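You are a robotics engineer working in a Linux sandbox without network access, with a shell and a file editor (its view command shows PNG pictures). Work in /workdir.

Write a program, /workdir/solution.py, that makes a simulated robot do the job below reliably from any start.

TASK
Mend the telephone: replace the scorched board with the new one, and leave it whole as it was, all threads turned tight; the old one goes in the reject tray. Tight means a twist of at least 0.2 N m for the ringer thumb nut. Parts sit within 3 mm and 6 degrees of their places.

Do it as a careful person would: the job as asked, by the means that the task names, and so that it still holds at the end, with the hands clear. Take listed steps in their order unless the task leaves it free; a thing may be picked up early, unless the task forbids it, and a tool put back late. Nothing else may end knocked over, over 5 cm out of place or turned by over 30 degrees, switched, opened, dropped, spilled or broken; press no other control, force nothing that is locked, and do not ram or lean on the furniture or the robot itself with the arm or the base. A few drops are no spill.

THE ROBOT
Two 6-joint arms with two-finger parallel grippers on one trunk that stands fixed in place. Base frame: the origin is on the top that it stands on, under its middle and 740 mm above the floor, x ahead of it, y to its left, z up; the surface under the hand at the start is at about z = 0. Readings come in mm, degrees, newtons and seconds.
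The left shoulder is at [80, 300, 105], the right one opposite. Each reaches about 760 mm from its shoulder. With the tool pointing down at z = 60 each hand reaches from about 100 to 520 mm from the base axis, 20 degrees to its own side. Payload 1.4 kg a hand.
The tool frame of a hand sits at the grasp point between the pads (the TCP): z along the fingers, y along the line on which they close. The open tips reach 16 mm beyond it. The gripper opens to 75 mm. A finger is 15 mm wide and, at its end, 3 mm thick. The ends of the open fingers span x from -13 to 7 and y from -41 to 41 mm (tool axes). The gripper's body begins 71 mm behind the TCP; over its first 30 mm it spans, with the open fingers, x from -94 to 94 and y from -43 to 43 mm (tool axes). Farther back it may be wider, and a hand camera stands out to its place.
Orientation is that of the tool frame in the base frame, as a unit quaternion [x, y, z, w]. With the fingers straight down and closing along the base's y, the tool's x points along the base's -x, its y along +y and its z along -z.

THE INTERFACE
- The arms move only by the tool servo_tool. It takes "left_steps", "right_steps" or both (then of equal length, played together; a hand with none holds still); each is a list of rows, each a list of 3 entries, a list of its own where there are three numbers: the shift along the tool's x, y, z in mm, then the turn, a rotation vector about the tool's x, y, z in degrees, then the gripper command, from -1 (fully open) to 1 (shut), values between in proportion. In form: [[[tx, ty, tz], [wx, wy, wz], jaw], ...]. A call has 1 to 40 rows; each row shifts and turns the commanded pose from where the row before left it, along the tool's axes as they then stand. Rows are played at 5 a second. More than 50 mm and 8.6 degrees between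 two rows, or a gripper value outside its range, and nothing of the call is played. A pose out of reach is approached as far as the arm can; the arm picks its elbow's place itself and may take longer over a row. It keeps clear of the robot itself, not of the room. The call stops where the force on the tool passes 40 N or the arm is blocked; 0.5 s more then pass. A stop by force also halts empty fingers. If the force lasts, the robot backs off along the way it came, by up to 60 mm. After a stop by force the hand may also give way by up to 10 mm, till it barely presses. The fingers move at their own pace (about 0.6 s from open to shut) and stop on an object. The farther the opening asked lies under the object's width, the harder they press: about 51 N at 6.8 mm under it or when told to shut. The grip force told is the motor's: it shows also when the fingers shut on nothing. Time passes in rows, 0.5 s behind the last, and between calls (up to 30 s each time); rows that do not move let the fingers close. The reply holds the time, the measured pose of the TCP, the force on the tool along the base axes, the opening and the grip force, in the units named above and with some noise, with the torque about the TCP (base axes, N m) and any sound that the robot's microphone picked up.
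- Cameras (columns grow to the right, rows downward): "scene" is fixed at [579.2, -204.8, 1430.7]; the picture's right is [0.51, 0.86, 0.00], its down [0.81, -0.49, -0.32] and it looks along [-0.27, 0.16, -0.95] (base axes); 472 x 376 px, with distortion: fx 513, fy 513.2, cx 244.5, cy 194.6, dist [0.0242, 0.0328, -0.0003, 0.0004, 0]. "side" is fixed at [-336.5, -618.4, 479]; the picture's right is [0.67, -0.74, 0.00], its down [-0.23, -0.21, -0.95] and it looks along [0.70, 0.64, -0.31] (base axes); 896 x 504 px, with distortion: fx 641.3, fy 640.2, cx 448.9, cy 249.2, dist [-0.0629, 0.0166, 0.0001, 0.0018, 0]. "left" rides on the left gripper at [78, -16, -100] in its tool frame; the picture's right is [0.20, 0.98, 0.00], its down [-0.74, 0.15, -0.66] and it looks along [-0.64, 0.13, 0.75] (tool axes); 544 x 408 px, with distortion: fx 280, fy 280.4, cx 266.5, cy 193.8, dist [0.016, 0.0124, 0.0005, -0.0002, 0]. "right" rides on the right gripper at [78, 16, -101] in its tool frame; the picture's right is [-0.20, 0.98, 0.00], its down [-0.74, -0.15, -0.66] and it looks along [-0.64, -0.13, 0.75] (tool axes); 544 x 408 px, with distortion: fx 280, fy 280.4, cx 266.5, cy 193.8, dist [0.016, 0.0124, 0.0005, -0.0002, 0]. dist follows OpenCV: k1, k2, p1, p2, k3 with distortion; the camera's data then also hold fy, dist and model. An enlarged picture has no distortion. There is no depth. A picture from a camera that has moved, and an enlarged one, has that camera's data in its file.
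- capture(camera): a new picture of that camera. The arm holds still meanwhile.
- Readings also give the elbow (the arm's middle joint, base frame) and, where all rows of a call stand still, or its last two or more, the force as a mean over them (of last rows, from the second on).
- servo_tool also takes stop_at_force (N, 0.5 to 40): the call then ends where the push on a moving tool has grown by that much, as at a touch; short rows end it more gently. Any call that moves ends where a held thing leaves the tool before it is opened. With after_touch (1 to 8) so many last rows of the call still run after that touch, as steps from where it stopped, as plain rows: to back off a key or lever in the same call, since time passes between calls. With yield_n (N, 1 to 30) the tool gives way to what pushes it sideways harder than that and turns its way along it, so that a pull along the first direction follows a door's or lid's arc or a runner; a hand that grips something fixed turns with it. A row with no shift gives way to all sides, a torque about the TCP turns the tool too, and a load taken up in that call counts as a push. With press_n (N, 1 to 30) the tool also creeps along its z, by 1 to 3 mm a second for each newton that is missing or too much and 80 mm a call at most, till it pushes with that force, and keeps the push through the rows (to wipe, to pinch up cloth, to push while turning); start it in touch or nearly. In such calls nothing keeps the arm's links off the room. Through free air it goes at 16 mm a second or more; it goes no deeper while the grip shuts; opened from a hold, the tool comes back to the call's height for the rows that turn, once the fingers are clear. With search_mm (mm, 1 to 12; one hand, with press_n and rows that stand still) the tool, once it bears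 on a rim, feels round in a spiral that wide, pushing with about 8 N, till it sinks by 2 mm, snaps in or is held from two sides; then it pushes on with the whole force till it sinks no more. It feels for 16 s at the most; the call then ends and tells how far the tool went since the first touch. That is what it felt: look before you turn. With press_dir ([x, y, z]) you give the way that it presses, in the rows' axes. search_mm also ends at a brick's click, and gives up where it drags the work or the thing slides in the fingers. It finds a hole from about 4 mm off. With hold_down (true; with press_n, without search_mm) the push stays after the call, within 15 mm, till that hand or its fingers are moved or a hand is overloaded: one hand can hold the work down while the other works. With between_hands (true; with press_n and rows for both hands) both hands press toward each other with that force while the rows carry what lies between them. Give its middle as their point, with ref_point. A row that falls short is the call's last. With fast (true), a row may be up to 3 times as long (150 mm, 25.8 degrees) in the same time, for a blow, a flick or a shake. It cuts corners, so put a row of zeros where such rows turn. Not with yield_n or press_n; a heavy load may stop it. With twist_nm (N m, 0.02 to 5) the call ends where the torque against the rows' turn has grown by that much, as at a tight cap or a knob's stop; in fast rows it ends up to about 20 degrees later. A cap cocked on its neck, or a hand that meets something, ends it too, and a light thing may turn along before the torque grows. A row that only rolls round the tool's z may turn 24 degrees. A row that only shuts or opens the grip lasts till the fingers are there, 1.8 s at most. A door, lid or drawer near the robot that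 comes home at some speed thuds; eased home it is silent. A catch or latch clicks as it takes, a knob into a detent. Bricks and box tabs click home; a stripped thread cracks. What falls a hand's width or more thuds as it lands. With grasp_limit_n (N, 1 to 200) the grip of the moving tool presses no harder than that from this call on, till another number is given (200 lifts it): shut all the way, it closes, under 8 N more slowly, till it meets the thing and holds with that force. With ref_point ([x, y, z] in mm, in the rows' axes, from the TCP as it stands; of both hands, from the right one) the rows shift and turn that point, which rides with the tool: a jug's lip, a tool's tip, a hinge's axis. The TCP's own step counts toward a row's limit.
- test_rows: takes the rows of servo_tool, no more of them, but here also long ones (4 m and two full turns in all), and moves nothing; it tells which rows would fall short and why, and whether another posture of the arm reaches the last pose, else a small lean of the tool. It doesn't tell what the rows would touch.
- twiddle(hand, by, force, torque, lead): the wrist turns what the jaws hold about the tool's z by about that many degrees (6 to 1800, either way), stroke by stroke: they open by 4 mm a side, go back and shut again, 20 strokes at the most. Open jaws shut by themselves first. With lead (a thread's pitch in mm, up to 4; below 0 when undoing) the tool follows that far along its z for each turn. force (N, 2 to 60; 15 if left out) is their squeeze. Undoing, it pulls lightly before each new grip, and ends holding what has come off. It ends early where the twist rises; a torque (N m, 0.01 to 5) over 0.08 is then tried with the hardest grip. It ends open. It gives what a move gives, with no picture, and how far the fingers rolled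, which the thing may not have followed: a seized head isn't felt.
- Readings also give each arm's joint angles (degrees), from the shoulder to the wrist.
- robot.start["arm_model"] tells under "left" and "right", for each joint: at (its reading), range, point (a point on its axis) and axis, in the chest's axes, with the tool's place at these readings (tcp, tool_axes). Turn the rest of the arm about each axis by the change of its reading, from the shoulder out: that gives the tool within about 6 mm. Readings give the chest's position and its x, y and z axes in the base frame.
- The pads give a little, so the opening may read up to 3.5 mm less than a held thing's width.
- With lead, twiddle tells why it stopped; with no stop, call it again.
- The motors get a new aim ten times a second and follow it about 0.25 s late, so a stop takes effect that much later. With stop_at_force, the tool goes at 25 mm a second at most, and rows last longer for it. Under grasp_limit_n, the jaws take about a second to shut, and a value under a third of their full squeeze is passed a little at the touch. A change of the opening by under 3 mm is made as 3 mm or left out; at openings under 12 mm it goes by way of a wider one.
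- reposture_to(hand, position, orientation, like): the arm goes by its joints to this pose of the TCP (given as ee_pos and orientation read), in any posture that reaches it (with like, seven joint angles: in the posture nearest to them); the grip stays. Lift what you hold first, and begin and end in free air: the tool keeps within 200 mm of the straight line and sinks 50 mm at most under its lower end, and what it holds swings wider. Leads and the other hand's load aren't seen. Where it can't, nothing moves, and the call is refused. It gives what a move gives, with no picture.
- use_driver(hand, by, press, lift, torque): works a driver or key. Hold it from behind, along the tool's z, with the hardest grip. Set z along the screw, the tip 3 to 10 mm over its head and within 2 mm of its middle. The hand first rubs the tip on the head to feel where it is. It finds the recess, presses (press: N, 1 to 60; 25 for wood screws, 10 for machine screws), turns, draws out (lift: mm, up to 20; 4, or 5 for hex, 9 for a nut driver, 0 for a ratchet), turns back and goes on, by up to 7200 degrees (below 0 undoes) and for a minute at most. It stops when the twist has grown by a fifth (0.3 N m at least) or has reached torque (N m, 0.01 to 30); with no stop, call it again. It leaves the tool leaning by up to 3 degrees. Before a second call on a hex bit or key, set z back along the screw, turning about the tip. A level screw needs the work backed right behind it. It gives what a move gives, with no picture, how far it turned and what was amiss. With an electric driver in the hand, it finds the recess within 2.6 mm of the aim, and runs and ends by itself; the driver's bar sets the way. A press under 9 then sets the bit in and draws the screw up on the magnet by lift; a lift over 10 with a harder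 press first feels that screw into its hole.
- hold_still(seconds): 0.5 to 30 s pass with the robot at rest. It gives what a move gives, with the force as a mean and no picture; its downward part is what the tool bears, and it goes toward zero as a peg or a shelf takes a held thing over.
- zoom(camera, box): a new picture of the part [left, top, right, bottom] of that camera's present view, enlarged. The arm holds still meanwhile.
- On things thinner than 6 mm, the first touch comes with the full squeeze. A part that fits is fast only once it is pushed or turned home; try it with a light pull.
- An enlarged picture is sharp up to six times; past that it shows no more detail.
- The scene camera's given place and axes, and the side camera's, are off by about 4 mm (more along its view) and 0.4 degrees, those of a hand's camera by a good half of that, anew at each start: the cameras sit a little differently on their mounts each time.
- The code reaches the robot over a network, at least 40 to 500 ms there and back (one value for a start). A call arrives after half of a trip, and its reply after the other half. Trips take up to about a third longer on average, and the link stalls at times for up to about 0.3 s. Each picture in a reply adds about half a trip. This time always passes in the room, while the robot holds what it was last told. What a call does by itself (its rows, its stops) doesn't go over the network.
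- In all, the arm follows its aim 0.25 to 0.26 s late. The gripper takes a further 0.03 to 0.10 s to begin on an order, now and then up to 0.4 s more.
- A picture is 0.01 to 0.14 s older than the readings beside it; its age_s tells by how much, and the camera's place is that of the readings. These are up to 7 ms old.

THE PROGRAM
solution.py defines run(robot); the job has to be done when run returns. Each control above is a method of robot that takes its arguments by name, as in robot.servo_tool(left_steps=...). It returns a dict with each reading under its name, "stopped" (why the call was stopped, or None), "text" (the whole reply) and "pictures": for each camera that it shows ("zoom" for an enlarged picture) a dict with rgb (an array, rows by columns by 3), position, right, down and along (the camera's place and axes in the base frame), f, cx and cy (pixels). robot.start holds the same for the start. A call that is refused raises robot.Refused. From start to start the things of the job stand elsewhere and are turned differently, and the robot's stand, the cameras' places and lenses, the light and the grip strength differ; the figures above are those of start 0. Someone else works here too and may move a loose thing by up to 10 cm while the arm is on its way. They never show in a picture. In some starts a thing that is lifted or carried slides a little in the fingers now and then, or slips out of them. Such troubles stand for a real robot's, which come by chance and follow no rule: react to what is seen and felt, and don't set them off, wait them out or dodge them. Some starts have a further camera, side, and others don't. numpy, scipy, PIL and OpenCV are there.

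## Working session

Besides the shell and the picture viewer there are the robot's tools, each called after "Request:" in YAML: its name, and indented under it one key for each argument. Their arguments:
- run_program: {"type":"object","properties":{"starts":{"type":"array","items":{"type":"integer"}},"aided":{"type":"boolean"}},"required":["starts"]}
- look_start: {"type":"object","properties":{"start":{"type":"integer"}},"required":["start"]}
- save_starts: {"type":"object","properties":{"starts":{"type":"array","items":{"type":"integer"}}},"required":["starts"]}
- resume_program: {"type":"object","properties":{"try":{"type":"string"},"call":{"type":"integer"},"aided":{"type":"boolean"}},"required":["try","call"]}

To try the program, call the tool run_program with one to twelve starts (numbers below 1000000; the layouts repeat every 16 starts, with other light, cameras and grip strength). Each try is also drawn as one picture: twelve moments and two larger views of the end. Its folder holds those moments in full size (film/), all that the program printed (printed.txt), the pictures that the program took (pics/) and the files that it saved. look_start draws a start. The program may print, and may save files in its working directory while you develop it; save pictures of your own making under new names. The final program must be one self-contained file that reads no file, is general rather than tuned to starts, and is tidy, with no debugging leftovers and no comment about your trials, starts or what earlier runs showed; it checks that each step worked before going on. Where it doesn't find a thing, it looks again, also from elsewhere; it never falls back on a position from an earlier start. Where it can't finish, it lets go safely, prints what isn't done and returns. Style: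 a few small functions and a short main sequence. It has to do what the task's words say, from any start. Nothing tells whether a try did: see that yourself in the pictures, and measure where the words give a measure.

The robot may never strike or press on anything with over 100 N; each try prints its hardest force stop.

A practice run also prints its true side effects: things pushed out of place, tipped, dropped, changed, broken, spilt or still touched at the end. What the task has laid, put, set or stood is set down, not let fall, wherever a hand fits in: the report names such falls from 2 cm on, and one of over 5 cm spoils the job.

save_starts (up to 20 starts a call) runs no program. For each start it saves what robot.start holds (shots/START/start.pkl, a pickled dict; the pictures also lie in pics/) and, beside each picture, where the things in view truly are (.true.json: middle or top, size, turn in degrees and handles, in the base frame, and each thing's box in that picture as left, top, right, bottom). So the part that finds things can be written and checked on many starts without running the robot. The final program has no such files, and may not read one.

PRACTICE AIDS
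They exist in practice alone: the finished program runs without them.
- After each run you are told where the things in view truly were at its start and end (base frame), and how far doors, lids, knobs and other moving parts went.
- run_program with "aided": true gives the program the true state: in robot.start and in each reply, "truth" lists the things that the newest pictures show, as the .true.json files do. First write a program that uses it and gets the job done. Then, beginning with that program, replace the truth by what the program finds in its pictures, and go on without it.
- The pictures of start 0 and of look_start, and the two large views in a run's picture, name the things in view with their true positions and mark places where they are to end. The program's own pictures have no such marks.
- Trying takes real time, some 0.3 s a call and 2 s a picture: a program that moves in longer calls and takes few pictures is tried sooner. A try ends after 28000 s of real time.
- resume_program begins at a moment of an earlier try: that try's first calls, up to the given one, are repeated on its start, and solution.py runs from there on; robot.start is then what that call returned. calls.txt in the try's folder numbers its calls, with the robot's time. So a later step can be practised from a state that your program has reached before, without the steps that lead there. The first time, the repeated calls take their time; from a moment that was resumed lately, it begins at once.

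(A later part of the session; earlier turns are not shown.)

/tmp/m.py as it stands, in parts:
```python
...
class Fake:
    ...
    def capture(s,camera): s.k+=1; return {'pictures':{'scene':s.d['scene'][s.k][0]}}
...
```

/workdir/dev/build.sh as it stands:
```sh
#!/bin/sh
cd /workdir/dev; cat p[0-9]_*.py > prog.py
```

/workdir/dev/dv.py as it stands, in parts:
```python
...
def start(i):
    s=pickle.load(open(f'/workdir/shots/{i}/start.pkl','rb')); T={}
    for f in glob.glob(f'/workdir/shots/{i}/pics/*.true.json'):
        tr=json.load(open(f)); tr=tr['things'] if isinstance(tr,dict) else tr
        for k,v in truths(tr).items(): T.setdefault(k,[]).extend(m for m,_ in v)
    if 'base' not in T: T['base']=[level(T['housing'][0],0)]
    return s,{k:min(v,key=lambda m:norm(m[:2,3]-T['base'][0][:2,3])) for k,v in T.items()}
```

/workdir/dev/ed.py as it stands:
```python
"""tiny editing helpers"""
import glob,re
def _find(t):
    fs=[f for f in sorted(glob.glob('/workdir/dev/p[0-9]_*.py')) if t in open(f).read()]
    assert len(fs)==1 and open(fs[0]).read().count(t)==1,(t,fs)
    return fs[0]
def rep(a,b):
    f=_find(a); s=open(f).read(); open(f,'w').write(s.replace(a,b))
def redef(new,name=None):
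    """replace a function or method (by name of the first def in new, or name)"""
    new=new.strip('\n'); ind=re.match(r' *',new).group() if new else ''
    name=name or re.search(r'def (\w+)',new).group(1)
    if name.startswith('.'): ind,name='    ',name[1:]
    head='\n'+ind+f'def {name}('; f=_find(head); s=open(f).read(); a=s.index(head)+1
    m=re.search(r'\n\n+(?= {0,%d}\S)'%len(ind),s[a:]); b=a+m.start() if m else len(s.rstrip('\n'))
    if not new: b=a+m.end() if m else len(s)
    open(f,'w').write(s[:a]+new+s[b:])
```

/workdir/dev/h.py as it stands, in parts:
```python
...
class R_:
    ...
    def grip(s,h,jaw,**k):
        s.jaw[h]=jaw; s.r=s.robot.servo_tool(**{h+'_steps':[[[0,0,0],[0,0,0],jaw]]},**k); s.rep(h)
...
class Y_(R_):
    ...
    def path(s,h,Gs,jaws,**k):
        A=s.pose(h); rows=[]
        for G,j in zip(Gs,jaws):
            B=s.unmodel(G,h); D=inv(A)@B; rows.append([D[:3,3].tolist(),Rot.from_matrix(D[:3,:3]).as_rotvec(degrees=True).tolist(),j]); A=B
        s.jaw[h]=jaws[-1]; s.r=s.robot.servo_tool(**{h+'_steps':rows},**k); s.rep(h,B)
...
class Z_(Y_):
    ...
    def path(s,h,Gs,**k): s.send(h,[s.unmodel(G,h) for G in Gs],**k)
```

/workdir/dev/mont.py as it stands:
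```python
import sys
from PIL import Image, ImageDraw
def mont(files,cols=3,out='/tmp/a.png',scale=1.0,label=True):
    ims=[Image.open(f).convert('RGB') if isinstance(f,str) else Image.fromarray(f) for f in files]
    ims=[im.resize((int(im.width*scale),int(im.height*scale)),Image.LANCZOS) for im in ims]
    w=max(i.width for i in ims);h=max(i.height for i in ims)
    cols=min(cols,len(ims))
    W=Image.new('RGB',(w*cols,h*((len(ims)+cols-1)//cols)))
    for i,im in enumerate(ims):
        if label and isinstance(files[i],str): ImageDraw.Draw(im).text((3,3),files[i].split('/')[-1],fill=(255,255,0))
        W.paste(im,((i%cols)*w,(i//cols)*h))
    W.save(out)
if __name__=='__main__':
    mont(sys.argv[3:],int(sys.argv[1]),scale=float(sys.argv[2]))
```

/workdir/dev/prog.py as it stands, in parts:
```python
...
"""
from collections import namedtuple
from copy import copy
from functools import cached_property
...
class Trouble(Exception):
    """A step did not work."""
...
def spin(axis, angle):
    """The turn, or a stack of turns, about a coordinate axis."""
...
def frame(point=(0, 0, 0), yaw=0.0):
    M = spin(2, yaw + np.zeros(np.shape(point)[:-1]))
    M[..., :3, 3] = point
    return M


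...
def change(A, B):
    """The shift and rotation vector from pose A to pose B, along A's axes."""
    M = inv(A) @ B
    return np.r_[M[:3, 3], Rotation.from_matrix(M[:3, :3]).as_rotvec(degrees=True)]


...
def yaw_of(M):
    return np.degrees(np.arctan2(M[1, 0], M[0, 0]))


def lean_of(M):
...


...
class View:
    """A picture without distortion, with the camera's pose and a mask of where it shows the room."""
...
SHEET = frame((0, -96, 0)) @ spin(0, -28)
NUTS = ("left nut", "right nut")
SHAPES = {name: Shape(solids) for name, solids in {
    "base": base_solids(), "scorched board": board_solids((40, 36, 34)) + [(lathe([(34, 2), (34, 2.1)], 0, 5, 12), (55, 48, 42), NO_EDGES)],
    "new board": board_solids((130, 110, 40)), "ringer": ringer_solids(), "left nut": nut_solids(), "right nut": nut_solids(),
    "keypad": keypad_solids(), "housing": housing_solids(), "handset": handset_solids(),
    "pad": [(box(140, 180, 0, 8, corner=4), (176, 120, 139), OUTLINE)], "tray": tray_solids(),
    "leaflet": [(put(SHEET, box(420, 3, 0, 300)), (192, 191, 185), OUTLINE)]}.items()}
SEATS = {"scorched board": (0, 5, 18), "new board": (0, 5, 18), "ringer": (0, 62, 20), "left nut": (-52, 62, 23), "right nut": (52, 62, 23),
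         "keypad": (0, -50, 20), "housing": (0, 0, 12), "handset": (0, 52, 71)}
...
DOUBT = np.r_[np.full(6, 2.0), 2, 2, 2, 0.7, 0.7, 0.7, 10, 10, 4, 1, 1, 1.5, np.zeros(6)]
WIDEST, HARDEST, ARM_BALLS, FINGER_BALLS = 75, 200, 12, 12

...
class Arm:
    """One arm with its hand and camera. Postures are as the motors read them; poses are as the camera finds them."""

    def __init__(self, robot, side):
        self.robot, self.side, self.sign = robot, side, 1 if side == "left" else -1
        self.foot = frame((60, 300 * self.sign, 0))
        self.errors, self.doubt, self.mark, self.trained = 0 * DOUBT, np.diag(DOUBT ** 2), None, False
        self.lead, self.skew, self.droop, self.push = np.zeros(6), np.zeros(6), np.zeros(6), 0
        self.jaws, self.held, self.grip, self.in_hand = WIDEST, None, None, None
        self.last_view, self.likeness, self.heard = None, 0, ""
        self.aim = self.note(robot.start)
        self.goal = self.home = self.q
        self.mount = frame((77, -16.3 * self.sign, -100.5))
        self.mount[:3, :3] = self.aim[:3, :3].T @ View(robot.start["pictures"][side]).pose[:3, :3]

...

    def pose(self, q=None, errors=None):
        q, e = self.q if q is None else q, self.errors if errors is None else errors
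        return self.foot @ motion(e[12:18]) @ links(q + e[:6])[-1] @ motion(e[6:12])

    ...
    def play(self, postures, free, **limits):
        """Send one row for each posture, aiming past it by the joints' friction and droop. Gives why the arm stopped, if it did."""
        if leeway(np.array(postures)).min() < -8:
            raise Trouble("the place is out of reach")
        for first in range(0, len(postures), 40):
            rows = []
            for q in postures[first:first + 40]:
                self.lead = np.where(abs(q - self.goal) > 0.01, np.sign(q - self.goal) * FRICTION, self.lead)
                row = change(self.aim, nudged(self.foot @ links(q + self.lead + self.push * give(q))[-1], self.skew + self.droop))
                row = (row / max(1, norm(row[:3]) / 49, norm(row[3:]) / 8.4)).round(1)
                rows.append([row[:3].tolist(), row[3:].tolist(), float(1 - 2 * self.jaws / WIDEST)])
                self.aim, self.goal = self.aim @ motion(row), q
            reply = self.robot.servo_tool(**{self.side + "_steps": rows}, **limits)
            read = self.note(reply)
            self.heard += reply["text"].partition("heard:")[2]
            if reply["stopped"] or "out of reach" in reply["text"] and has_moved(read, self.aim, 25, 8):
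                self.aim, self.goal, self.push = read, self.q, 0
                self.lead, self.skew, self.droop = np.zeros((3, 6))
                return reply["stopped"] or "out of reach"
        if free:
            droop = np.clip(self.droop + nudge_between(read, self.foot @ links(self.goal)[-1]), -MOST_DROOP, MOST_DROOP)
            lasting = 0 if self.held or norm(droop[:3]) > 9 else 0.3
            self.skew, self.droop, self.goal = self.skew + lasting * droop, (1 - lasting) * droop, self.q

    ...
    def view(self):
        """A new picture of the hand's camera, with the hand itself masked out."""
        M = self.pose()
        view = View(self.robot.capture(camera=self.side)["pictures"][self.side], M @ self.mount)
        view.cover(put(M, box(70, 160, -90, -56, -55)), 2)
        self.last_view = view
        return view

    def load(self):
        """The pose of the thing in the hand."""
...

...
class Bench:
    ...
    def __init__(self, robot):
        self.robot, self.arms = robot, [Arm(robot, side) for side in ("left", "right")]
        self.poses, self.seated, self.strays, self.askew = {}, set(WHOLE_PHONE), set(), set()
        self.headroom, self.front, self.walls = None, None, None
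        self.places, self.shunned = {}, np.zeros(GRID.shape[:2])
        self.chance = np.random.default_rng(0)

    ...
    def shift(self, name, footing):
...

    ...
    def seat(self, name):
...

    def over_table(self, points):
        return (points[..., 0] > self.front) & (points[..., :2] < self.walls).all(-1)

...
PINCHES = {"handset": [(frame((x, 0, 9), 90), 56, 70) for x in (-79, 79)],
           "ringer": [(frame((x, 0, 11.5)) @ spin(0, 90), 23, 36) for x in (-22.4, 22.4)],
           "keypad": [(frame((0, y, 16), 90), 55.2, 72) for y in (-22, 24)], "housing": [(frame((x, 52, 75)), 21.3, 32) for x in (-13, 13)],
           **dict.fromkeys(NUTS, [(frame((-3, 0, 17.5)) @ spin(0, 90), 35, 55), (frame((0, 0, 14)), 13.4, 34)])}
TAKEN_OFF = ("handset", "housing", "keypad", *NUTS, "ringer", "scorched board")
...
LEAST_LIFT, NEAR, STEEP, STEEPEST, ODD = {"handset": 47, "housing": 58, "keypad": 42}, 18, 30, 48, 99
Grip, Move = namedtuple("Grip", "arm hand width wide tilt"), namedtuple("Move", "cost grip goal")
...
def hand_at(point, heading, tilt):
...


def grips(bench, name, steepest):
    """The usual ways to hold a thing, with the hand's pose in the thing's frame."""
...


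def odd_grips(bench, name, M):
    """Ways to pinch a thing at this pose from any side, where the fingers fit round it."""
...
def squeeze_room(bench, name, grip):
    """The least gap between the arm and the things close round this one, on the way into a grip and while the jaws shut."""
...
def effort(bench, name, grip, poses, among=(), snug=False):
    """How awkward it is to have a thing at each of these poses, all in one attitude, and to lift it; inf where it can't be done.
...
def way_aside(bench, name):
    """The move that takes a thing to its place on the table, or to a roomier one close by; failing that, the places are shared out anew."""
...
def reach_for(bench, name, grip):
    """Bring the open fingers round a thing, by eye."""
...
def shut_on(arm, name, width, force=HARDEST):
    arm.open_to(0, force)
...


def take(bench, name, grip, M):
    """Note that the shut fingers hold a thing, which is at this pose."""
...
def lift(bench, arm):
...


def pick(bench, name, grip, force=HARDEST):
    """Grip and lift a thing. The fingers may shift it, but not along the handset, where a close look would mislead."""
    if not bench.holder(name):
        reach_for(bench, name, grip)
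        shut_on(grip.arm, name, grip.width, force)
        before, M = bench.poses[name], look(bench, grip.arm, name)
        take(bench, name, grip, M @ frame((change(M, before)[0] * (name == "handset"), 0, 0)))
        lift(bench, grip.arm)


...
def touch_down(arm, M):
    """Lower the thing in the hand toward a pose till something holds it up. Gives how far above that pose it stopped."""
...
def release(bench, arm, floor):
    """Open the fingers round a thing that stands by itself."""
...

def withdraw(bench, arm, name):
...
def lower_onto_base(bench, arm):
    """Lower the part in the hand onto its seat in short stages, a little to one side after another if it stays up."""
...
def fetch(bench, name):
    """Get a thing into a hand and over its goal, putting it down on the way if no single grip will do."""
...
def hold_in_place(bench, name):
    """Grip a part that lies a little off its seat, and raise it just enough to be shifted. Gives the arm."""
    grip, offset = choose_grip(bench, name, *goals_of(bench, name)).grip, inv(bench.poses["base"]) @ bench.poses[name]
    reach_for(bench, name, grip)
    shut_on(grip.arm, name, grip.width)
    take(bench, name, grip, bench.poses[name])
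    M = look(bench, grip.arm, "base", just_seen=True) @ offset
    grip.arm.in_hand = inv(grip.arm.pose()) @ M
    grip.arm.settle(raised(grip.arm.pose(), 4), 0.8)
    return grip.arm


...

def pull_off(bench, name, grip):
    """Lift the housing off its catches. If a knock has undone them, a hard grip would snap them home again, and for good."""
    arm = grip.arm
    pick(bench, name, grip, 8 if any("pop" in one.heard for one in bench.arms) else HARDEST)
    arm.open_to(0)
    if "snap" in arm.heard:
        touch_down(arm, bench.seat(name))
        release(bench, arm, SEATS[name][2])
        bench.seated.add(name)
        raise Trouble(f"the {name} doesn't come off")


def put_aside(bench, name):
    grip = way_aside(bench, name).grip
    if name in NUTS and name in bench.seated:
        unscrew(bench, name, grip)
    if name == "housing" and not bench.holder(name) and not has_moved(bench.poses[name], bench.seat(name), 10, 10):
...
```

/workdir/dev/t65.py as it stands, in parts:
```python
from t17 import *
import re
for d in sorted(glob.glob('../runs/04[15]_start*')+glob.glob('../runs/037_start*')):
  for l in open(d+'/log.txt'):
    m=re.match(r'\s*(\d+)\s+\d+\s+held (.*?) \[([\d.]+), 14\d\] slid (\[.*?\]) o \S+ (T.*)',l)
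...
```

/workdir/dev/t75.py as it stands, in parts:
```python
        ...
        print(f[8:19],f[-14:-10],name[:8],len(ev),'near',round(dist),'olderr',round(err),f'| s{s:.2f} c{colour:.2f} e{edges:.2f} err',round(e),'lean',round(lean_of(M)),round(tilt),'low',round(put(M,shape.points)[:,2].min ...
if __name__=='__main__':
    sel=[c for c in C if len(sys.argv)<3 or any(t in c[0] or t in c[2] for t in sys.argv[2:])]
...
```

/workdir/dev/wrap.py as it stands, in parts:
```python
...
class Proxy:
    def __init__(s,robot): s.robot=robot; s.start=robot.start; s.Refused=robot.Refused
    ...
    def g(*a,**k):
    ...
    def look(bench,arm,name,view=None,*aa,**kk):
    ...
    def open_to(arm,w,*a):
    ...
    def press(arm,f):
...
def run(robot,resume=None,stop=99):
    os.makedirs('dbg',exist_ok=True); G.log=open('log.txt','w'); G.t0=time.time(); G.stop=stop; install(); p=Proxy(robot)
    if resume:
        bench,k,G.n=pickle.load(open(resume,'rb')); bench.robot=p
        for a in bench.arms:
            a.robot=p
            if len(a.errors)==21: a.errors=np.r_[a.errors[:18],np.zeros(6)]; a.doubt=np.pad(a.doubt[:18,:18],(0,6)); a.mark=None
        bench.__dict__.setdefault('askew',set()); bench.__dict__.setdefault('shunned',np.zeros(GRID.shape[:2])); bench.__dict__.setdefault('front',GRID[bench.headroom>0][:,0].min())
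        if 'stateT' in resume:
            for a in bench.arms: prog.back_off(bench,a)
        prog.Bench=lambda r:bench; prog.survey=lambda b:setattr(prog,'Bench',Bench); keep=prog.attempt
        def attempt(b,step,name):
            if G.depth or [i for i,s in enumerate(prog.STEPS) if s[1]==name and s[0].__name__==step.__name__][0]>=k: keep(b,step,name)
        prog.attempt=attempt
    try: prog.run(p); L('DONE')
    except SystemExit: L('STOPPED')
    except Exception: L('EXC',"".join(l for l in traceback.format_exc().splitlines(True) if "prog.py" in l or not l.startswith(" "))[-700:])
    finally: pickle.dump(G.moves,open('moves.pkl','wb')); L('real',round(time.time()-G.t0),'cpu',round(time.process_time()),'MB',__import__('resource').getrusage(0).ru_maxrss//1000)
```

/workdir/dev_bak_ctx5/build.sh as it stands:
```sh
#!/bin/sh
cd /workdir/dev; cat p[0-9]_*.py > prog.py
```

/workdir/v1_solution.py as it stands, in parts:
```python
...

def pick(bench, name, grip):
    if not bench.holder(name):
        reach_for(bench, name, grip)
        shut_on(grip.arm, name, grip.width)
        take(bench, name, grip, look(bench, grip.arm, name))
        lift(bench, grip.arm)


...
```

Request:
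run_program:
  starts: [90,100]
  aided: true

```text
start 90: the program ran to its end; ended at 150 s after 52 calls; force stops 0; side effects: tel housing is still touched; picture: runs/053_start90/film.png
truly, at the start (base frame, mm): telephone base middle [327.0, -112.0, 16.0], turned -82.0 degrees; new board middle [264.0, 233.0, 20.0], turned -79.0 degrees; telephone keypad middle [278.0, -119.0, 41.0], turned -82.0 degrees; telephone handset middle [379.0, -105.0, 95.0], turned -82.0 degrees; telephone housing middle [327.0, -112.0, 62.0], turned -82.0 degrees; scorched board middle [332.0, -111.0, 30.0], turned -82.0 degrees; reject tray top [345.0, -450.0, 4.0], turned -90.0 degrees; antistatic pad middle [264.0, 233.0, 4.0], turned -82.0 degrees; reject tray middle [345.0, -450.0, 16.0], turned -90.0 degrees; leaflet middle [583.0, -16.0, 133.0], turned -88.0 degrees; closure cover middle [365.0, -705.0, 22.0], turned 0.0 degrees
truly, at the end (base frame, mm): telephone base middle [327.0, -112.0, 16.0], turned -82.0 degrees; new board middle [264.0, 233.0, 20.0], turned -79.0 degrees; telephone keypad middle [278.0, -119.0, 41.0], turned -82.0 degrees; telephone handset middle [245.0, 64.0, 24.0], turned -172.0 degrees; telephone housing middle [327.0, -113.0, 118.0], turned -82.0 degrees; scorched board middle [332.0, -111.0, 30.0], turned -82.0 degrees; reject tray top [345.0, -450.0, 4.0], turned -90.0 degrees; leaflet middle [583.0, -16.0, 133.0], turned -88.0 degrees; antistatic pad middle [264.0, 233.0, 4.0], turned -82.0 degrees; reject tray middle [345.0, -450.0, 16.0], turned -90.0 degrees

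start 100: the program ran to its end; ended at 164 s after 54 calls; force stops 0; side effects: tel housing is still touched; picture: runs/053_start100/film.png
truly, at the start (base frame, mm): telephone base middle [290.0, 490.0, 16.0], turned -34.0 degrees; new board middle [198.0, 726.0, 20.0], turned -74.0 degrees; telephone keypad middle [262.0, 449.0, 41.0], turned -34.0 degrees; telephone handset middle [320.0, 533.0, 95.0], turned -34.0 degrees; telephone housing middle [290.0, 490.0, 62.0], turned -34.0 degrees; reject tray top [345.0, 50.0, 4.0], turned -90.0 degrees; cover thumb nut middle [421.0, -340.0, 8.0], turned 90.0 degrees; cover thumb nut middle [359.0, -340.0, 8.0], turned 90.0 degrees; antistatic pad middle [198.0, 725.0, 4.0], turned -77.0 degrees; tray thumb nut middle [485.0, -340.0, 8.0], turned 90.0 degrees; closure cover middle [365.0, -205.0, 22.0], turned 0.0 degrees; cover thumb nut middle [297.0, -340.0, 8.0], turned 90.0 degrees; cover thumb nut middle [235.0, -340.0, 8.0], turned 90.0 degrees; leaflet middle [629.0, -540.0, 133.0], turned -90.0 degrees; reject tray middle [345.0, 50.0, 16.0], turned -90.0 degrees
truly, at the end (base frame, mm): telephone base middle [290.0, 490.0, 16.0], turned -34.0 degrees; new board middle [198.0, 726.0, 20.0], turned -74.0 degrees; telephone keypad middle [262.0, 449.0, 41.0], turned -34.0 degrees; telephone handset middle [69.0, 565.0, 24.0], turned -72.0 degrees; telephone housing middle [290.0, 489.0, 118.0], turned -34.0 degrees; scorched board middle [293.0, 494.0, 30.0], turned -34.0 degrees; reject tray top [345.0, 50.0, 4.0], turned -90.0 degrees; cover thumb nut middle [235.0, -340.0, 8.0], turned 90.0 degrees; cover thumb nut middle [297.0, -340.0, 8.0], turned 90.0 degrees; cover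 thumb nut middle [359.0, -340.0, 8.0], turned 90.0 degrees; antistatic pad middle [198.0, 725.0, 4.0], turned -77.0 degrees; closure cover middle [365.0, -205.0, 22.0], turned 0.0 degrees; cover thumb nut middle [421.0, -340.0, 8.0], turned 90.0 degrees; tray thumb nut middle [485.0, -340.0, 8.0], turned 90.0 degrees; leaflet middle [622.0, 301.0, 133.0], turned -88.0 degrees; reject tray middle [345.0, 50.0, 16.0], turned -90.0 degrees
```

```bash
cd /workdir; tail -14 runs/053_start90/log.txt | cut -c1-200; tail -3 runs/053_start100/log.txt; grep STEP runs/053_start100/log.txt; diff <(head -50 runs/053_start100/calls.txt) <(head -50 runs/052_start100/calls.txt) | head -5
```

```text
  41   132   sights 105 [92.4, 195.5] 159
  42   132   look base [0.45] [5.8, 5.9] moved [0.8, 0.0, 0.1, -0.1, -0.0, 0.0] arm [0.1, -0.1, -0.0] T[-0.8, -2.4, 0.1, -0.6] 0
  44   135   look base [0.45] [5.8, 5.9] moved [0.1, 0.2, 0.1, -0.0, -0.0, 0.0] arm [0.1, -0.1, -0.0] T[-0.7, -2.2, 0.1, -0.6] 0
  46   138   look base [0.46] [6.5, 6.5] moved [0.8, 0.7, 0.6, 0.0, -0.0, 0.1] arm [1.1, 0.4, 0.0] T[0.2, -1.6, 0.6, -0.5] 0
  47   142   settle 0 [0.5, 0.6, 0.8, -0.1, 0.1, -0.2]
  48   143  jaws 0 -> 21.5 [0.1, 0.1, 0.2]
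  49   143  look base [0.42] [5.4, 5.4] moved [-0.4, -0.6, 0.3, -0.0, -0.1, 0.3] arm [0.3, -0.1, 0.0] T[-0.3, -2.2, 0.3, -0.2] 0
  49   143  lift
  50   148     !  ['heard: pop']
  51   150   settle 1 [2.9, 0.4, 3.5, -0.7, 0.5, 0.2]
  52   150   held housing [0.41, 0.42] slid [-0.0, -0.0, -0.0, -0.0, -0.0, 0.1] o 21.5 T[0.4, -3.4, 3.0, 0.1] 1
  52   150   HEARD ' pop' [-0.2 -1.1 -2.1]
  52   150  STOPPED
  52   150  real 192 cpu 63 MB 151
  54   163   HEARD ' pop' [ 0.7  0.1 -2.2]
  54   163  STOPPED
  54   163  real 201 cpu 61 MB 150
   9    24  ==== STEP 0 bring_near new board real 25 cpu 5
   9    24  ==== STEP 1 put_aside handset real 62 cpu 41
  41   132  ==== STEP 2 put_aside housing real 164 cpu 54
8,50c8,50
< 8 23.6 s servo_tool
< 9 24.1 s capture
< 10 54.8 s capture
< 11 57.6 s servo_tool
```

```bash
cd /workdir; cat > solution.py <<'F'
def run(robot):
    print([l for l in robot.start["text"].split("\n") if not l.startswith(("left_","chest","head pan"))])
F
```

```text
(no output)
```

Request:
resume_program:
  try: "052_start90"
  call: 54

```text
start 90: the program ran to its end; ended at 151 s after 0 calls; force stops 0; side effects: tel housing is still touched; picture: runs/054_start90/film.png
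truly, at the start (base frame, mm): telephone base middle [327.0, -112.0, 16.0], turned -82.0 degrees; new board middle [264.0, 233.0, 20.0], turned -79.0 degrees; telephone keypad middle [278.0, -119.0, 41.0], turned -82.0 degrees; telephone handset middle [379.0, -105.0, 95.0], turned -82.0 degrees; telephone housing middle [327.0, -112.0, 62.0], turned -82.0 degrees; scorched board middle [332.0, -111.0, 30.0], turned -82.0 degrees; reject tray top [345.0, -450.0, 4.0], turned -90.0 degrees; antistatic pad middle [264.0, 233.0, 4.0], turned -82.0 degrees; reject tray middle [345.0, -450.0, 16.0], turned -90.0 degrees; leaflet middle [583.0, -16.0, 133.0], turned -88.0 degrees; closure cover middle [365.0, -705.0, 22.0], turned 0.0 degrees
truly, at the end (base frame, mm): telephone base middle [329.0, -117.0, 18.0], turned -81.0 degrees; new board middle [264.0, 233.0, 20.0], turned -79.0 degrees; telephone keypad middle [280.0, -124.0, 43.0], turned -81.0 degrees; telephone handset middle [251.0, 62.0, 24.0], turned -169.0 degrees; telephone housing middle [329.0, -116.0, 64.0], turned -81.0 degrees; scorched board middle [334.0, -116.0, 32.0], turned -81.0 degrees; reject tray top [345.0, -450.0, 4.0], turned -90.0 degrees; leaflet middle [583.0, -16.0, 133.0], turned -88.0 degrees; antistatic pad middle [264.0, 233.0, 4.0], turned -82.0 degrees; reject tray middle [345.0, -450.0, 16.0], turned -90.0 degrees
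['time: 150.6', 'right_ee_pos: [377.2, -123.3, 94.6]', 'right_orientation: [0.699, -0.673, -0.212, -0.116]', 'right_force: [-0.6, 0.2, -10.6]', 'right_ft_torque: [0.15, -0.41, 0.0]', 'right_opening: 21.5', 'right_finger_force: 53.6', 'right_joint angles: [22.6, 20.7, 0.0, 86.8, 69.8, 62.2, -68.9]', 'right_elbow: [164.9, -255.9, 352.0]', "right joints allow a turn about the tool's z of: [190.0, -50.0]", 'heard: snap']
```

```bash
cd /workdir; cat > solution.py <<'F'
import numpy as np
from scipy.spatial.transform import Rotation as R
def run(robot):
    s=robot.start; Rm=R.from_quat(s['right_orientation']).as_matrix(); p0=np.array(s['right_ee_pos'])
    def show(tag,r): print(tag,np.round(r['right_ee_pos']-p0,1),r['right_force'],r['right_ft_torque'],[l for l in r['text'].split('\n') if 'heard' in l])
    show('start',s)
    def go(d,n=1,jaw=1,**k): show(str(d),robot.servo_tool(right_steps=[[(Rm.T@np.array(d)/n).tolist(),[0,0,0],jaw]]*n,**k))
    for i in range(8): go((0,0,2))
    for i in range(6): go((0,0,6))
    go((0,0,0),10)
F
```

```text
(no output)
```

Request:
resume_program:
  try: "052_start90"
  call: 52

```text
start 90: the program ran to its end; ended at 164 s after 15 calls; force stops 0; side effects: tel housing is still touched; picture: runs/055_start90/film.png
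truly, at the start (base frame, mm): telephone base middle [327.0, -112.0, 16.0], turned -82.0 degrees; new board middle [264.0, 233.0, 20.0], turned -79.0 degrees; telephone keypad middle [278.0, -119.0, 41.0], turned -82.0 degrees; telephone handset middle [379.0, -105.0, 95.0], turned -82.0 degrees; telephone housing middle [327.0, -112.0, 62.0], turned -82.0 degrees; scorched board middle [332.0, -111.0, 30.0], turned -82.0 degrees; reject tray top [345.0, -450.0, 4.0], turned -90.0 degrees; antistatic pad middle [264.0, 233.0, 4.0], turned -82.0 degrees; reject tray middle [345.0, -450.0, 16.0], turned -90.0 degrees; leaflet middle [583.0, -16.0, 133.0], turned -88.0 degrees; closure cover middle [365.0, -705.0, 22.0], turned 0.0 degrees
truly, at the end (base frame, mm): telephone base middle [332.0, -119.0, 43.0], turned -81.0 degrees; new board middle [264.0, 233.0, 20.0], turned -79.0 degrees; telephone keypad middle [283.0, -126.0, 69.0], turned -81.0 degrees; telephone handset middle [251.0, 62.0, 24.0], turned -169.0 degrees; telephone housing middle [333.0, -117.0, 88.0], turned -81.0 degrees; scorched board middle [337.0, -118.0, 56.0], turned -81.0 degrees; reject tray top [345.0, -450.0, 4.0], turned -90.0 degrees; leaflet middle [583.0, -16.0, 133.0], turned -88.0 degrees; antistatic pad middle [264.0, 233.0, 4.0], turned -82.0 degrees; reject tray middle [345.0, -450.0, 16.0], turned -90.0 degrees
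start [0. 0. 0.] [-0.9, 0.2, -0.5] [0.04, 0.06, 0.03] ['heard: pop']
(0, 0, 2) [-0.3 -0.2  0.1] [0.3, -0.9, -1.9] [0.03, -0.03, 0.01] []
(0, 0, 2) [ 0.1 -0.2  0.4] [-2.4, -1.6, -4.7] [0.36, -0.42, -0.06] ['heard: snap']
(0, 0, 2) [ 0.9 -0.2  0.5] [-1.9, -1.8, -3.8] [0.45, -0.36, 0.05] []
(0, 0, 2) [ 0.7 -0.2  0.7] [-2.2, -2.1, -7.0] [0.37, -0.39, 0.03] []
(0, 0, 2) [ 0.6 -0.2  0.8] [-1.3, -0.8, -6.2] [0.32, -0.09, 0.02] []
(0, 0, 2) [ 1.  -0.6  1. ] [-1.4, 0.0, -7.8] [0.3, -0.35, -0.06] []
(0, 0, 2) [ 1.8 -1.1  1.4] [-0.7, 0.1, -6.5] [0.28, -0.44, 0.0] []
(0, 0, 2) [ 1.4 -0.6  1.4] [-2.9, -1.2, -8.4] [0.3, -0.49, 0.06] []
(0, 0, 6) [ 2.  -2.   3.1] [-1.0, -0.3, -11.4] [0.21, -0.43, 0.0] []
(0, 0, 6) [ 2.8 -4.1  4.9] [0.9, 0.3, -12.1] [0.15, -0.45, -0.01] []
(0, 0, 6) [ 2.6 -5.2  8. ] [-3.4, -1.5, -12.0] [0.08, -0.44, 0.03] []
(0, 0, 6) [ 3.8 -4.5 14.9] [-0.8, -0.3, -12.7] [0.04, -0.44, -0.01] []
(0, 0, 6) [ 4.4 -5.1 20.4] [-0.4, 0.0, -12.7] [0.08, -0.39, -0.01] []
(0, 0, 6) [ 4.4 -3.9 27.4] [-1.0, 0.0, -12.9] [0.06, -0.42, -0.01] []
(0, 0, 0) [ 4.5 -3.7 27.4] [-0.6, -1.2, -11.9] [0.05, -0.44, -0.04] []
```

```bash
cd /workdir/runs/052_start90; sed -n 59,100p calls.txt | awk '{printf "%s %s %s; ",$1,$2,substr($4,1,3)}'; ls pics | grep png | sed -n 24,44p | tr '\n' ' '; python /workdir/dev/mont.py 4 0.62 $(ls pics/*.png | sed -n 26,37p)
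```

```text
59 156.6 ser; 60 160.5 ser; 61 161.9 ser; 62 163.1 ser; 63 164.6 ser; 64 166.1 ser; 65 169.2 ser; 66 174.9 ser; 67 175.4 cap; 68 178.8 ser; 69 179.1 cap; 70 183.2 ser; 71 183.5 cap; 72 187.8 ser; 73 190.2 ser; 74 190.5 cap; 75 194.7 ser; 76 197.0 ser; 77 198.1 ser; 78 199.2 ser; 79 199.5 cap; 80 203.3 ser; 81 207.1 ser; 82 208.6 ser; 83 210.0 ser; 84 211.4 ser; 85 212.9 ser; 86 215.8 ser; 87 220.3 ser; 88 220.7 cap; 89 223.6 ser; 90 225.1 ser; 91 227.3 ser; 92 230.3 ser; 93 230.6 cap; 94 234.9 ser; 95 235.2 cap; 96 239.2 ser; 97 239.6 cap; 98 267.7 ser; 99 268.1 cap; 100 272.6 ser; 075_right.png 086_right.png 089_right.png 091_right.png 095_right.png 100_right.png 111_right.png 117_right.png 119_right.png 121_right.png 125_right.png 127_right.png 129_right.png 132_right.png 134_right.png 136_right.png 142_right.png 144_right.png 146_right.png 149_right.png 151_right.png 
```

View /tmp/a.png

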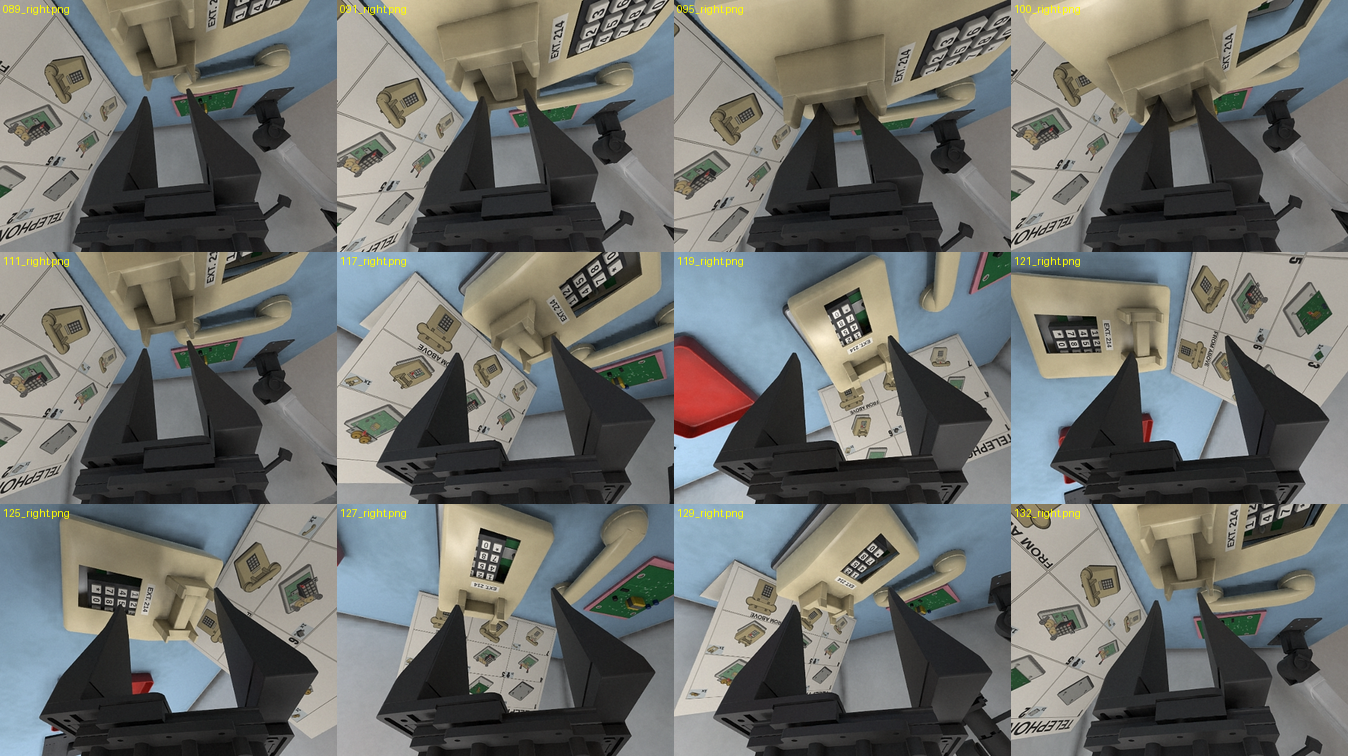

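```bash
cd /workdir; cat > solution.py <<'F'
import numpy as np
from scipy.spatial.transform import Rotation as R
def run(robot):
    s=robot.start; Rm=R.from_quat(s['right_orientation']).as_matrix(); p0=np.array(s['right_ee_pos'])
    def show(tag,r): print(tag,np.round(r['right_ee_pos']-p0,1),r['right_force'],r['right_ft_torque'],r['right_opening'],r['right_finger_force'],[l for l in r['text'].split('\n') if 'heard' in l])
    show('start',s)
    def go(d,n=1,jaw=1,**k): show(str(d),robot.servo_tool(right_steps=[[(Rm.T@np.array(d)/n).tolist(),[0,0,0],jaw]]*n,**k))
    go((0,0,0),grasp_limit_n=8)
    for i in range(8): go((0,0,2))
    for i in range(4): go((0,0,6))
F
```

```text
(no output)
```

Request:
resume_program:
  try: "052_start90"
  call: 72

```text
start 90: the program ran to its end; ended at 204 s after 13 calls; force stops 0; side effects: tel housing is still touched; picture: runs/056_start90/film.png
truly, at the start (base frame, mm): telephone base middle [327.0, -112.0, 16.0], turned -82.0 degrees; new board middle [264.0, 233.0, 20.0], turned -79.0 degrees; telephone keypad middle [278.0, -119.0, 41.0], turned -82.0 degrees; telephone handset middle [379.0, -105.0, 95.0], turned -82.0 degrees; telephone housing middle [327.0, -112.0, 62.0], turned -82.0 degrees; scorched board middle [332.0, -111.0, 30.0], turned -82.0 degrees; reject tray top [345.0, -450.0, 4.0], turned -90.0 degrees; antistatic pad middle [264.0, 233.0, 4.0], turned -82.0 degrees; reject tray middle [345.0, -450.0, 16.0], turned -90.0 degrees; leaflet middle [583.0, -16.0, 133.0], turned -88.0 degrees; closure cover middle [365.0, -705.0, 22.0], turned 0.0 degrees
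truly, at the end (base frame, mm): telephone base middle [324.0, -119.0, 16.0], turned -83.0 degrees; new board middle [264.0, 233.0, 20.0], turned -79.0 degrees; telephone keypad middle [274.0, -124.0, 41.0], turned -83.0 degrees; telephone handset middle [251.0, 62.0, 24.0], turned -169.0 degrees; telephone housing middle [324.0, -119.0, 62.0], turned -83.0 degrees; scorched board middle [329.0, -118.0, 30.0], turned -83.0 degrees; reject tray top [345.0, -450.0, 4.0], turned -90.0 degrees; leaflet middle [583.0, -16.0, 133.0], turned -88.0 degrees; antistatic pad middle [264.0, 233.0, 4.0], turned -82.0 degrees; reject tray middle [345.0, -450.0, 16.0], turned -90.0 degrees
start [0. 0. 0.] [1.0, 0.5, 0.4] [-0.04, 0.04, -0.02] 31.6 0.1 []
(0, 0, 0) [ 0.6 -0.1 -1.2] [0.7, -0.7, -0.9] [0.04, 0.01, -0.06] 22.0 5.7 []
(0, 0, 2) [ 0.3  0.2 -1. ] [0.7, -0.4, -2.7] [0.1, -0.01, -0.05] 22.0 5.6 []
(0, 0, 2) [ 0.5 -0.1 -1. ] [-0.7, 0.1, -3.5] [0.06, 0.02, -0.06] 22.0 5.6 []
(0, 0, 2) [ 0.5 -0.2 -1. ] [-0.2, 0.3, -4.9] [0.06, -0.05, -0.11] 22.0 5.9 []
(0, 0, 2) [ 0.3  0.  -0.8] [-1.0, 0.1, -4.6] [0.06, -0.01, -0.07] 22.0 6.1 []
(0, 0, 2) [ 0.4  0.3 -0.4] [-0.2, -0.5, -4.8] [0.0, -0.05, -0.09] 22.0 5.9 []
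(0, 0, 2) [ 0.1 -0.5 -0.3] [0.4, 0.7, -6.8] [-0.03, 0.02, -0.09] 22.0 5.4 []
(0, 0, 2) [ 0.4 -1.7  0. ] [-1.0, 0.2, -7.6] [0.0, -0.09, -0.04] 22.3 6.9 []
(0, 0, 2) [ 0.1 -1.7  0.3] [-0.4, 1.2, -8.5] [0.0, -0.03, -0.12] 22.0 6.4 []
(0, 0, 6) [ 0.5 -2.7  0.9] [0.2, 0.6, -9.3] [0.04, -0.02, -0.05] 22.3 8.3 []
(0, 0, 6) [-1.3 -3.7  4.9] [-0.1, 0.2, -10.0] [0.07, -0.1, -0.02] 22.6 9.8 []
(0, 0, 6) [ 1.7 -4.2 14.8] [0.0, -0.2, 0.3] [0.04, -0.01, -0.01] 22.0 5.7 []
(0, 0, 6) [ 1.5 -4.3 15.7] [1.7, 0.2, -2.8] [-0.02, 0.07, 0.01] 22.0 6.0 []
```

```bash
cd /workdir/dev; cat > /tmp/f.py <<'E'
import pickle,sys,re,glob,numpy as np
out=[];nopop=[]
for d in sorted(glob.glob('/workdir/runs/04[2-8]_start*')):
    try: mv=pickle.load(open(d+'/moves.pkl','rb')); L=open(d+'/log.txt').read().split('\n')
    except Exception: continue
    i=[k for k,l in enumerate(L) if 'STEP 2' in l]
    if not i: continue
    n=[int(l.split()[0]) for l in L[i[0]:] if 'held housing' in l]
    if not n: continue
    m=[m for m in mv if m[0]<=n[0]][-1]; out.append(m[4][2])
    if not any('pop' in l for l in L): nopop.append(d[-12:])
print(len(out),np.sort(out).round(1),nopop)
E
python /tmp/f.py; grep -h "heard" ../runs/04*/log.txt | sed 's/.*heard:/heard:/' | sort | uniq -c | sort -rn | head; grep -n "heard" p*_*.py | cut -c1-170
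```

```text
37 [-12.7  -3.7  -3.5  -3.4  -3.3  -3.3  -3.3  -3.2  -3.1  -2.9  -2.9  -2.9
  -2.8  -2.8  -2.7  -2.7  -2.5  -2.5  -2.4  -2.3  -2.3  -2.2  -2.2  -2.2
  -2.1  -2.1  -2.1  -2.   -1.8  -1.7  -1.5  -1.5  -1.4  -1.4  -1.3  -1.2
  -0.9] ['/047_start78']
     48 heard: pop']
     42 heard: snap']
      1 heard: thud']
p3_arm.py:76:        self.last_view, self.likeness, self.heard = None, 0, ""
p3_arm.py:125:            self.heard += reply["text"].partition("heard:")[2]
p6_skills.py:427:        if up < (6 if name in ("housing", "handset") else 4) or name == "housing" and "snap" in arm.heard:
p6_skills.py:461:    """Seat the housing and press it down till it is heard to snap; after that it can't be lifted off again."""
p6_skills.py:465:    arm.heard = ""
p6_skills.py:468:        if "snap" not in arm.heard:
p6_skills.py:472:    if "snap" not in arm.heard:
p6_skills.py:629:    pick(bench, name, grip, 8 if any("pop" in one.heard for one in bench.arms) else HARDEST)
p6_skills.py:631:    if "snap" in arm.heard:
```

```bash
cd /workdir/dev; python - <<'E'
from ed import *
rep("from collections import namedtuple\n","import re\nfrom collections import namedtuple\n")
rep('''    def __init__(self, robot, side):
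        self.robot, self.side, self.sign = robot, side, 1 if side == "left" else -1''','''    def __init__(self, robot, side, sounds):
        self.robot, self.side, self.sign, self.sounds = robot, side, 1 if side == "left" else -1, sounds''')
rep('self.last_view, self.likeness, self.heard = None, 0, ""','self.last_view, self.likeness = None, 0')
rep('''    def pose(self, q=None, errors=None):''','''    def ask(self, control, **arguments):
        """Call one of the robot's controls, listening for the housing's catches."""
        reply = control(**arguments)
        self.sounds += re.findall("pop|snap", reply["text"].partition("heard:")[2])
        return reply

    def pose(self, q=None, errors=None):''')
rep('''reply = self.robot.servo_tool(**{self.side + "_steps": rows}, **limits)''','''reply = self.ask(self.robot.servo_tool, **{self.side + "_steps": rows}, **limits)''')
rep('''            self.heard += reply["text"].partition("heard:")[2]\n''','')
rep('View(self.robot.capture(camera=self.side)["pictures"][self.side], M @ self.mount)','View(self.ask(self.robot.capture, camera=self.side)["pictures"][self.side], M @ self.mount)')
rep('''        self.robot, self.arms = robot, [Arm(robot, side) for side in ("left", "right")]
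''','''        self.robot, self.sounds = robot, []
        self.arms = [Arm(robot, side, self.sounds) for side in ("left", "right")]
''')
rep('''    def over_table(self, points):''','''    def is_latched(self):
        """Whether the housing's catches hold: they pop as they let go and snap as they take."""
        return self.sounds[-1:] != ["pop"]

    def over_table(self, points):''')
rep('name == "housing" and "snap" in arm.heard:','name == "housing" and bench.is_latched():')
rep("def pick(bench, name, grip, force=HARDEST):","def pick(bench, name, grip):")
rep('''        shut_on(grip.arm, name, grip.width, force)
        before, M =''','''        shut_on(grip.arm, name, grip.width)
        before, M =''')
redef('''
def pull_off(bench, name, grip):
    """Lift the housing off its catches. If a knock or the grip itself has undone them, a hard grip would snap them home again."""
    arm = grip.arm
    reach_for(bench, name, grip)
    for _ in range(2):
        shut_on(arm, name, grip.width, HARDEST if bench.is_latched() else GENTLE)
    take(bench, name, grip, look(bench, arm, name))
    lift(bench, arm)
    arm.open_to(0)
    if bench.is_latched():
        touch_down(arm, bench.seat(name))
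        release(bench, arm, SEATS[name][2])
        bench.seated.add(name)
        raise Trouble(f"the {name} doesn't come off")
''')
rep("WIDEST, HARDEST, ARM_BALLS, FINGER_BALLS = 75, 200, 12, 12","WIDEST, GENTLE, HARDEST, ARM_BALLS, FINGER_BALLS = 75, 8, 200, 12, 12")
redef('''
def press_home(bench, arm):
    """Press down with the thing in the hand till the housing's catches take."""
    for force in (8, 14, 20, 26, 32):
        if not bench.is_latched():
            arm.press(force)
    arm.press(arm.push + 3)
    arm.press(arm.push / 2)
    if not bench.is_latched():
        raise Trouble("the housing doesn't snap home")


def snap_on(bench, name):
    """Seat the housing and press it home; after that it can't be lifted off again."""
    if name in bench.seated:
        return
    arm = fetch(bench, name).grip.arm
    lower_onto_base(bench, arm)
    press_home(bench, arm)
    release(bench, arm, SEATS[name][2])
    bench.shift("base", bench.poses[name])
    bench.seated.add(name)
    withdraw(bench, arm, name)
''','snap_on')
E
python - <<'E'
s=open('/workdir/dev/wrap.py').read()
s=s.replace("        bench.__dict__.setdefault('askew'","        if 'sounds' not in bench.__dict__:\n            bench.sounds=['pop'] if 2<k<14 or 'pop' in ''.join(a.heard for a in bench.arms)[-200:] and k<14 else []\n            for a in bench.arms: a.sounds=bench.sounds\n        bench.__dict__.setdefault('askew'")
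open('/workdir/dev/wrap.py','w').write(s)
E
sh build.sh; cat > t80.py <<'E'
from dv import *
import pickle
def state():
    b,k,n=pickle.load(open('/workdir/runs/053_start100/state2.pkl','rb'))
    def at(name,x,y,yaw,z=0):
        M=frame((x,y,0),yaw); c=(SHAPES[name].low+SHAPES[name].high)/2; b.poses[name]=M@frame((-c[0],-c[1],z))
    b.poses['base']=frame((290,490,0),-35)
    b.seated={'base','new board'}; b.poses['new board']=b.seat('new board')
    at('ringer',399,468,-130); at('keypad',169,-58,-59); at('handset',67,563,-73); at('left nut',171,552,138); at('right nut',356,652,89); at('housing',267,250,-81); at('scorched board',346,48,-90,4)
    b.askew={'ringer'}; b.places={}
    return b
if __name__=='__main__':
    b=state()
    print(change(b.poses['base'],b.poses['ringer']).round(1))
    M=b.poses['ringer']
    G=[*grips(b,'ringer',STEEPEST),*odd_grips(b,'ringer',M)]
    r=[(round(squeeze_room(b,'ringer',g),1),round(e,1),g.arm.side,g.tilt,g.width) for g in G for e in [effort(b,'ringer',g,M[None],b.poses,True)[0]] if e<np.inf]
    print(len(G),sorted(r)[::-1][:10])
    for z in (14,16,18,20):
      for wide in (46,50):
        G=[Grip(a,hand_at((x,0,z),h,t),38,wide,t) for a in b.arms for x in (-22.4,22.4) for h in (0,180) for t in range(0,31,6)]
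        r=[(round(squeeze_room(b,'ringer',g),1),round(e,1),g.arm.side,g.tilt) for g in G for e in [effort(b,'ringer',g,M[None],b.poses,True)[0]] if e<np.inf]
        print(z,wide,sorted(r)[::-1][:3])
E
python t80.py; ls ../runs/052_start100/pics | tail -30 | grep png | tr '\n' ' '; tail -22 ../runs/052_start100/calls.txt | awk '{printf "%s %s %s; ",$1,$2,substr($4,1,3)}'
```

```text
[101.9  44.5   0.   -0.   -0.  -95. ]
128 [(np.float64(-3.8), np.float64(2.1), 'left', 99, 41), (np.float64(-3.8), np.float64(1.9), 'left', 24, 41), (np.float64(-4.1), np.float64(2.4), 'left', 30, 41), (np.float64(-4.1), np.float64(1.5), 'left', 99, 41), (np.float64(-4.1), np.float64(1.5), 'left', 18, 41), (np.float64(-4.1), np.float64(1.2), 'left', 12, 41), (np.float64(-4.2), np.float64(1.1), 'left', 99, 41), (np.float64(-4.2), np.float64(1.0), 'left', 6, 41), (np.float64(-4.2), np.float64(0.9), 'left', 99, 41), (np.float64(-4.2), np.float64(0.9), 'left', 0, 41)]
14 46 [(np.float64(-0.1), np.float64(1.5), 'left', 18), (np.float64(-0.1), np.float64(1.2), 'left', 12), (np.float64(-0.2), np.float64(1.0), 'left', 6)]
14 50 [(np.float64(-1.9), np.float64(2.4), 'left', 30), (np.float64(-2.0), np.float64(1.9), 'left', 24), (np.float64(-2.1), np.float64(1.5), 'left', 18)]
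16 46 [(np.float64(0.1), np.float64(2.4), 'left', 30), (np.float64(-0.0), np.float64(1.9), 'left', 24), (np.float64(-0.1), np.float64(1.5), 'left', 18)]
16 50 [(np.float64(-0.5), np.float64(1.0), 'left', 0), (np.float64(-0.5), np.float64(0.9), 'left', 0), (np.float64(-1.2), np.float64(1.0), 'left', 6)]
18 46 [(np.float64(1.0), np.float64(1.1), 'left', 0), (np.float64(0.3), np.float64(1.0), 'left', 6), (np.float64(0.1), np.float64(2.4), 'left', 30)]
18 50 [(np.float64(1.0), np.float64(1.1), 'left', 0), (np.float64(0.3), np.float64(1.0), 'left', 6), (np.float64(-0.2), np.float64(1.2), 'left', 12)]
20 46 [(np.float64(3.0), np.float64(1.2), 'left', 0), (np.float64(2.3), np.float64(1.0), 'left', 6), (np.float64(1.7), np.float64(1.2), 'left', 12)]
20 50 [(np.float64(2.4), np.float64(1.2), 'left', 0), (np.float64(2.2), np.float64(1.0), 'left', 6), (np.float64(1.7), np.float64(1.2), 'left', 12)]
539_left.png 541_left.png 543_left.png 549_left.png 551_left.png 553_left.png 557_left.png 559_left.png 561_left.png 566_left.png 568_left.png 570_left.png 577_left.png 579_left.png 581_left.png 510 1278.1 ser; 511 1279.7 ser; 512 1281.9 ser; 513 1282.4 cap; 514 1287.0 ser; 515 1287.5 cap; 516 1291.4 ser; 517 1292.0 cap; 518 1303.3 ser; 519 1305.4 ser; 520 1307.0 ser; 521 1309.0 ser; 522 1311.2 ser; 523 1311.6 cap; 524 1316.3 ser; 525 1316.7 cap; 526 1321.2 ser; 527 1321.6 cap; 528 1331.9 ser; 529 1335.1 ser; 530 1340.1 ser; 531 1341.7 ser; 
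```

```bash
cd /workdir/dev; python - <<'E'
from ed import *
rep('''           "ringer": [(frame((x, 0, 11.5)) @ spin(0, 90), 23, 36) for x in (-22.4, 22.4)],
''','''           "ringer": [(frame((x, 0, 11.5)) @ spin(0, 90), 23, 36) for x in (-22.4, 22.4)]
           + [(frame((x, 0, 13), turn), 41, 48) for x in (-22.4, 22.4) for turn in (-54, -45, -30, 30, 45, 54)],
''')
E
sh build.sh; cat > /tmp/t.py <<'E'
import sys,time; sys.path.insert(0,'/workdir/dev')
from t80 import *
for flip in (0,180):
    b=state(); b.poses['ringer']=M=b.poses['ringer']@spin(2,flip)
    t=time.time(); G=list(odd_grips(b,'ringer',M))
    r=[(round(float(squeeze_room(b,'ringer',g)),1),round(float(e),1),g.arm.side,round(yaw_of(g.hand)),round(180-lean_of(g.hand)),g.wide) for g in G for e in [effort(b,'ringer',g,M[None],b.poses,True)[0]] if e<np.inf]
    print(len(G),sorted(r)[::-1][:8],time.time()-t)
    t=time.time(); m=way_aside(b,'ringer'); print(m.cost,m.grip.tilt,yaw_of(m.grip.hand),m.goal[:3,3],lean_of(m.goal),time.time()-t)
E
python /tmp/t.py
```

```text
184 [(3.1, 1.5, 'left', -45, 18, 48), (2.9, 1.1, 'left', -45, 9, 48), (2.8, 0.9, 'left', -45, 0, 48), (1.9, 2.1, 'left', -45, 27, 48), (0.6, 2.1, 'left', 54, 27, 48), (0.1, 0.9, 'left', -30, 0, 48), (-0.1, 1.1, 'left', -30, 9, 48), (-0.3, 2.1, 'left', -30, 27, 48)] 1.6626906394958496
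6.058307738721326 99 -45.00000000000001 [422.18 365.27   0.  ] 0.0 8.23501443862915
184 [(2.2, 2.1, 'left', -135, 27, 48), (2.0, 1.5, 'left', -135, 18, 48), (1.9, 4.3, 'left', 54, 27, 48), (1.9, 2.1, 'left', 126, 27, 48), (1.7, 1.1, 'left', -135, 9, 48), (0.7, 2.0, 'left', 45, 0, 48), (0.7, 0.9, 'left', -135, 0, 48), (0.5, 3.7, 'left', -135, 18, 48)] 1.3838789463043213
7.411181111995289 99 -135.0 [420.55 415.59   0.  ] 0.0 18.209264516830444
```

```bash
cd /workdir; cat > solution.py <<'F'
import numpy as np
from scipy.spatial.transform import Rotation as R
def run(robot):
    s=robot.start; Rm=R.from_quat(s['right_orientation']).as_matrix(); p0=np.array(s['right_ee_pos'])
    def show(tag,r): print(tag,np.round(r['right_ee_pos']-p0,1),r['right_force'],r['right_ft_torque'],r['right_opening'],r['right_finger_force'],[l for l in r['text'].split('\n') if 'heard' in l])
    show('start',s)
    def go(d,n=1,jaw=1,**k): show(str(d),robot.servo_tool(right_steps=[[(Rm.T@np.array(d)/n).tolist(),[0,0,0],jaw]]*n,**k))
    go((0,0,0),grasp_limit_n=8)
    robot.capture(camera='right')
    go((0,0,18),7); go((0,0,40),7); go((0,0,0),grasp_limit_n=200)
F
```

```text
(no output)
```

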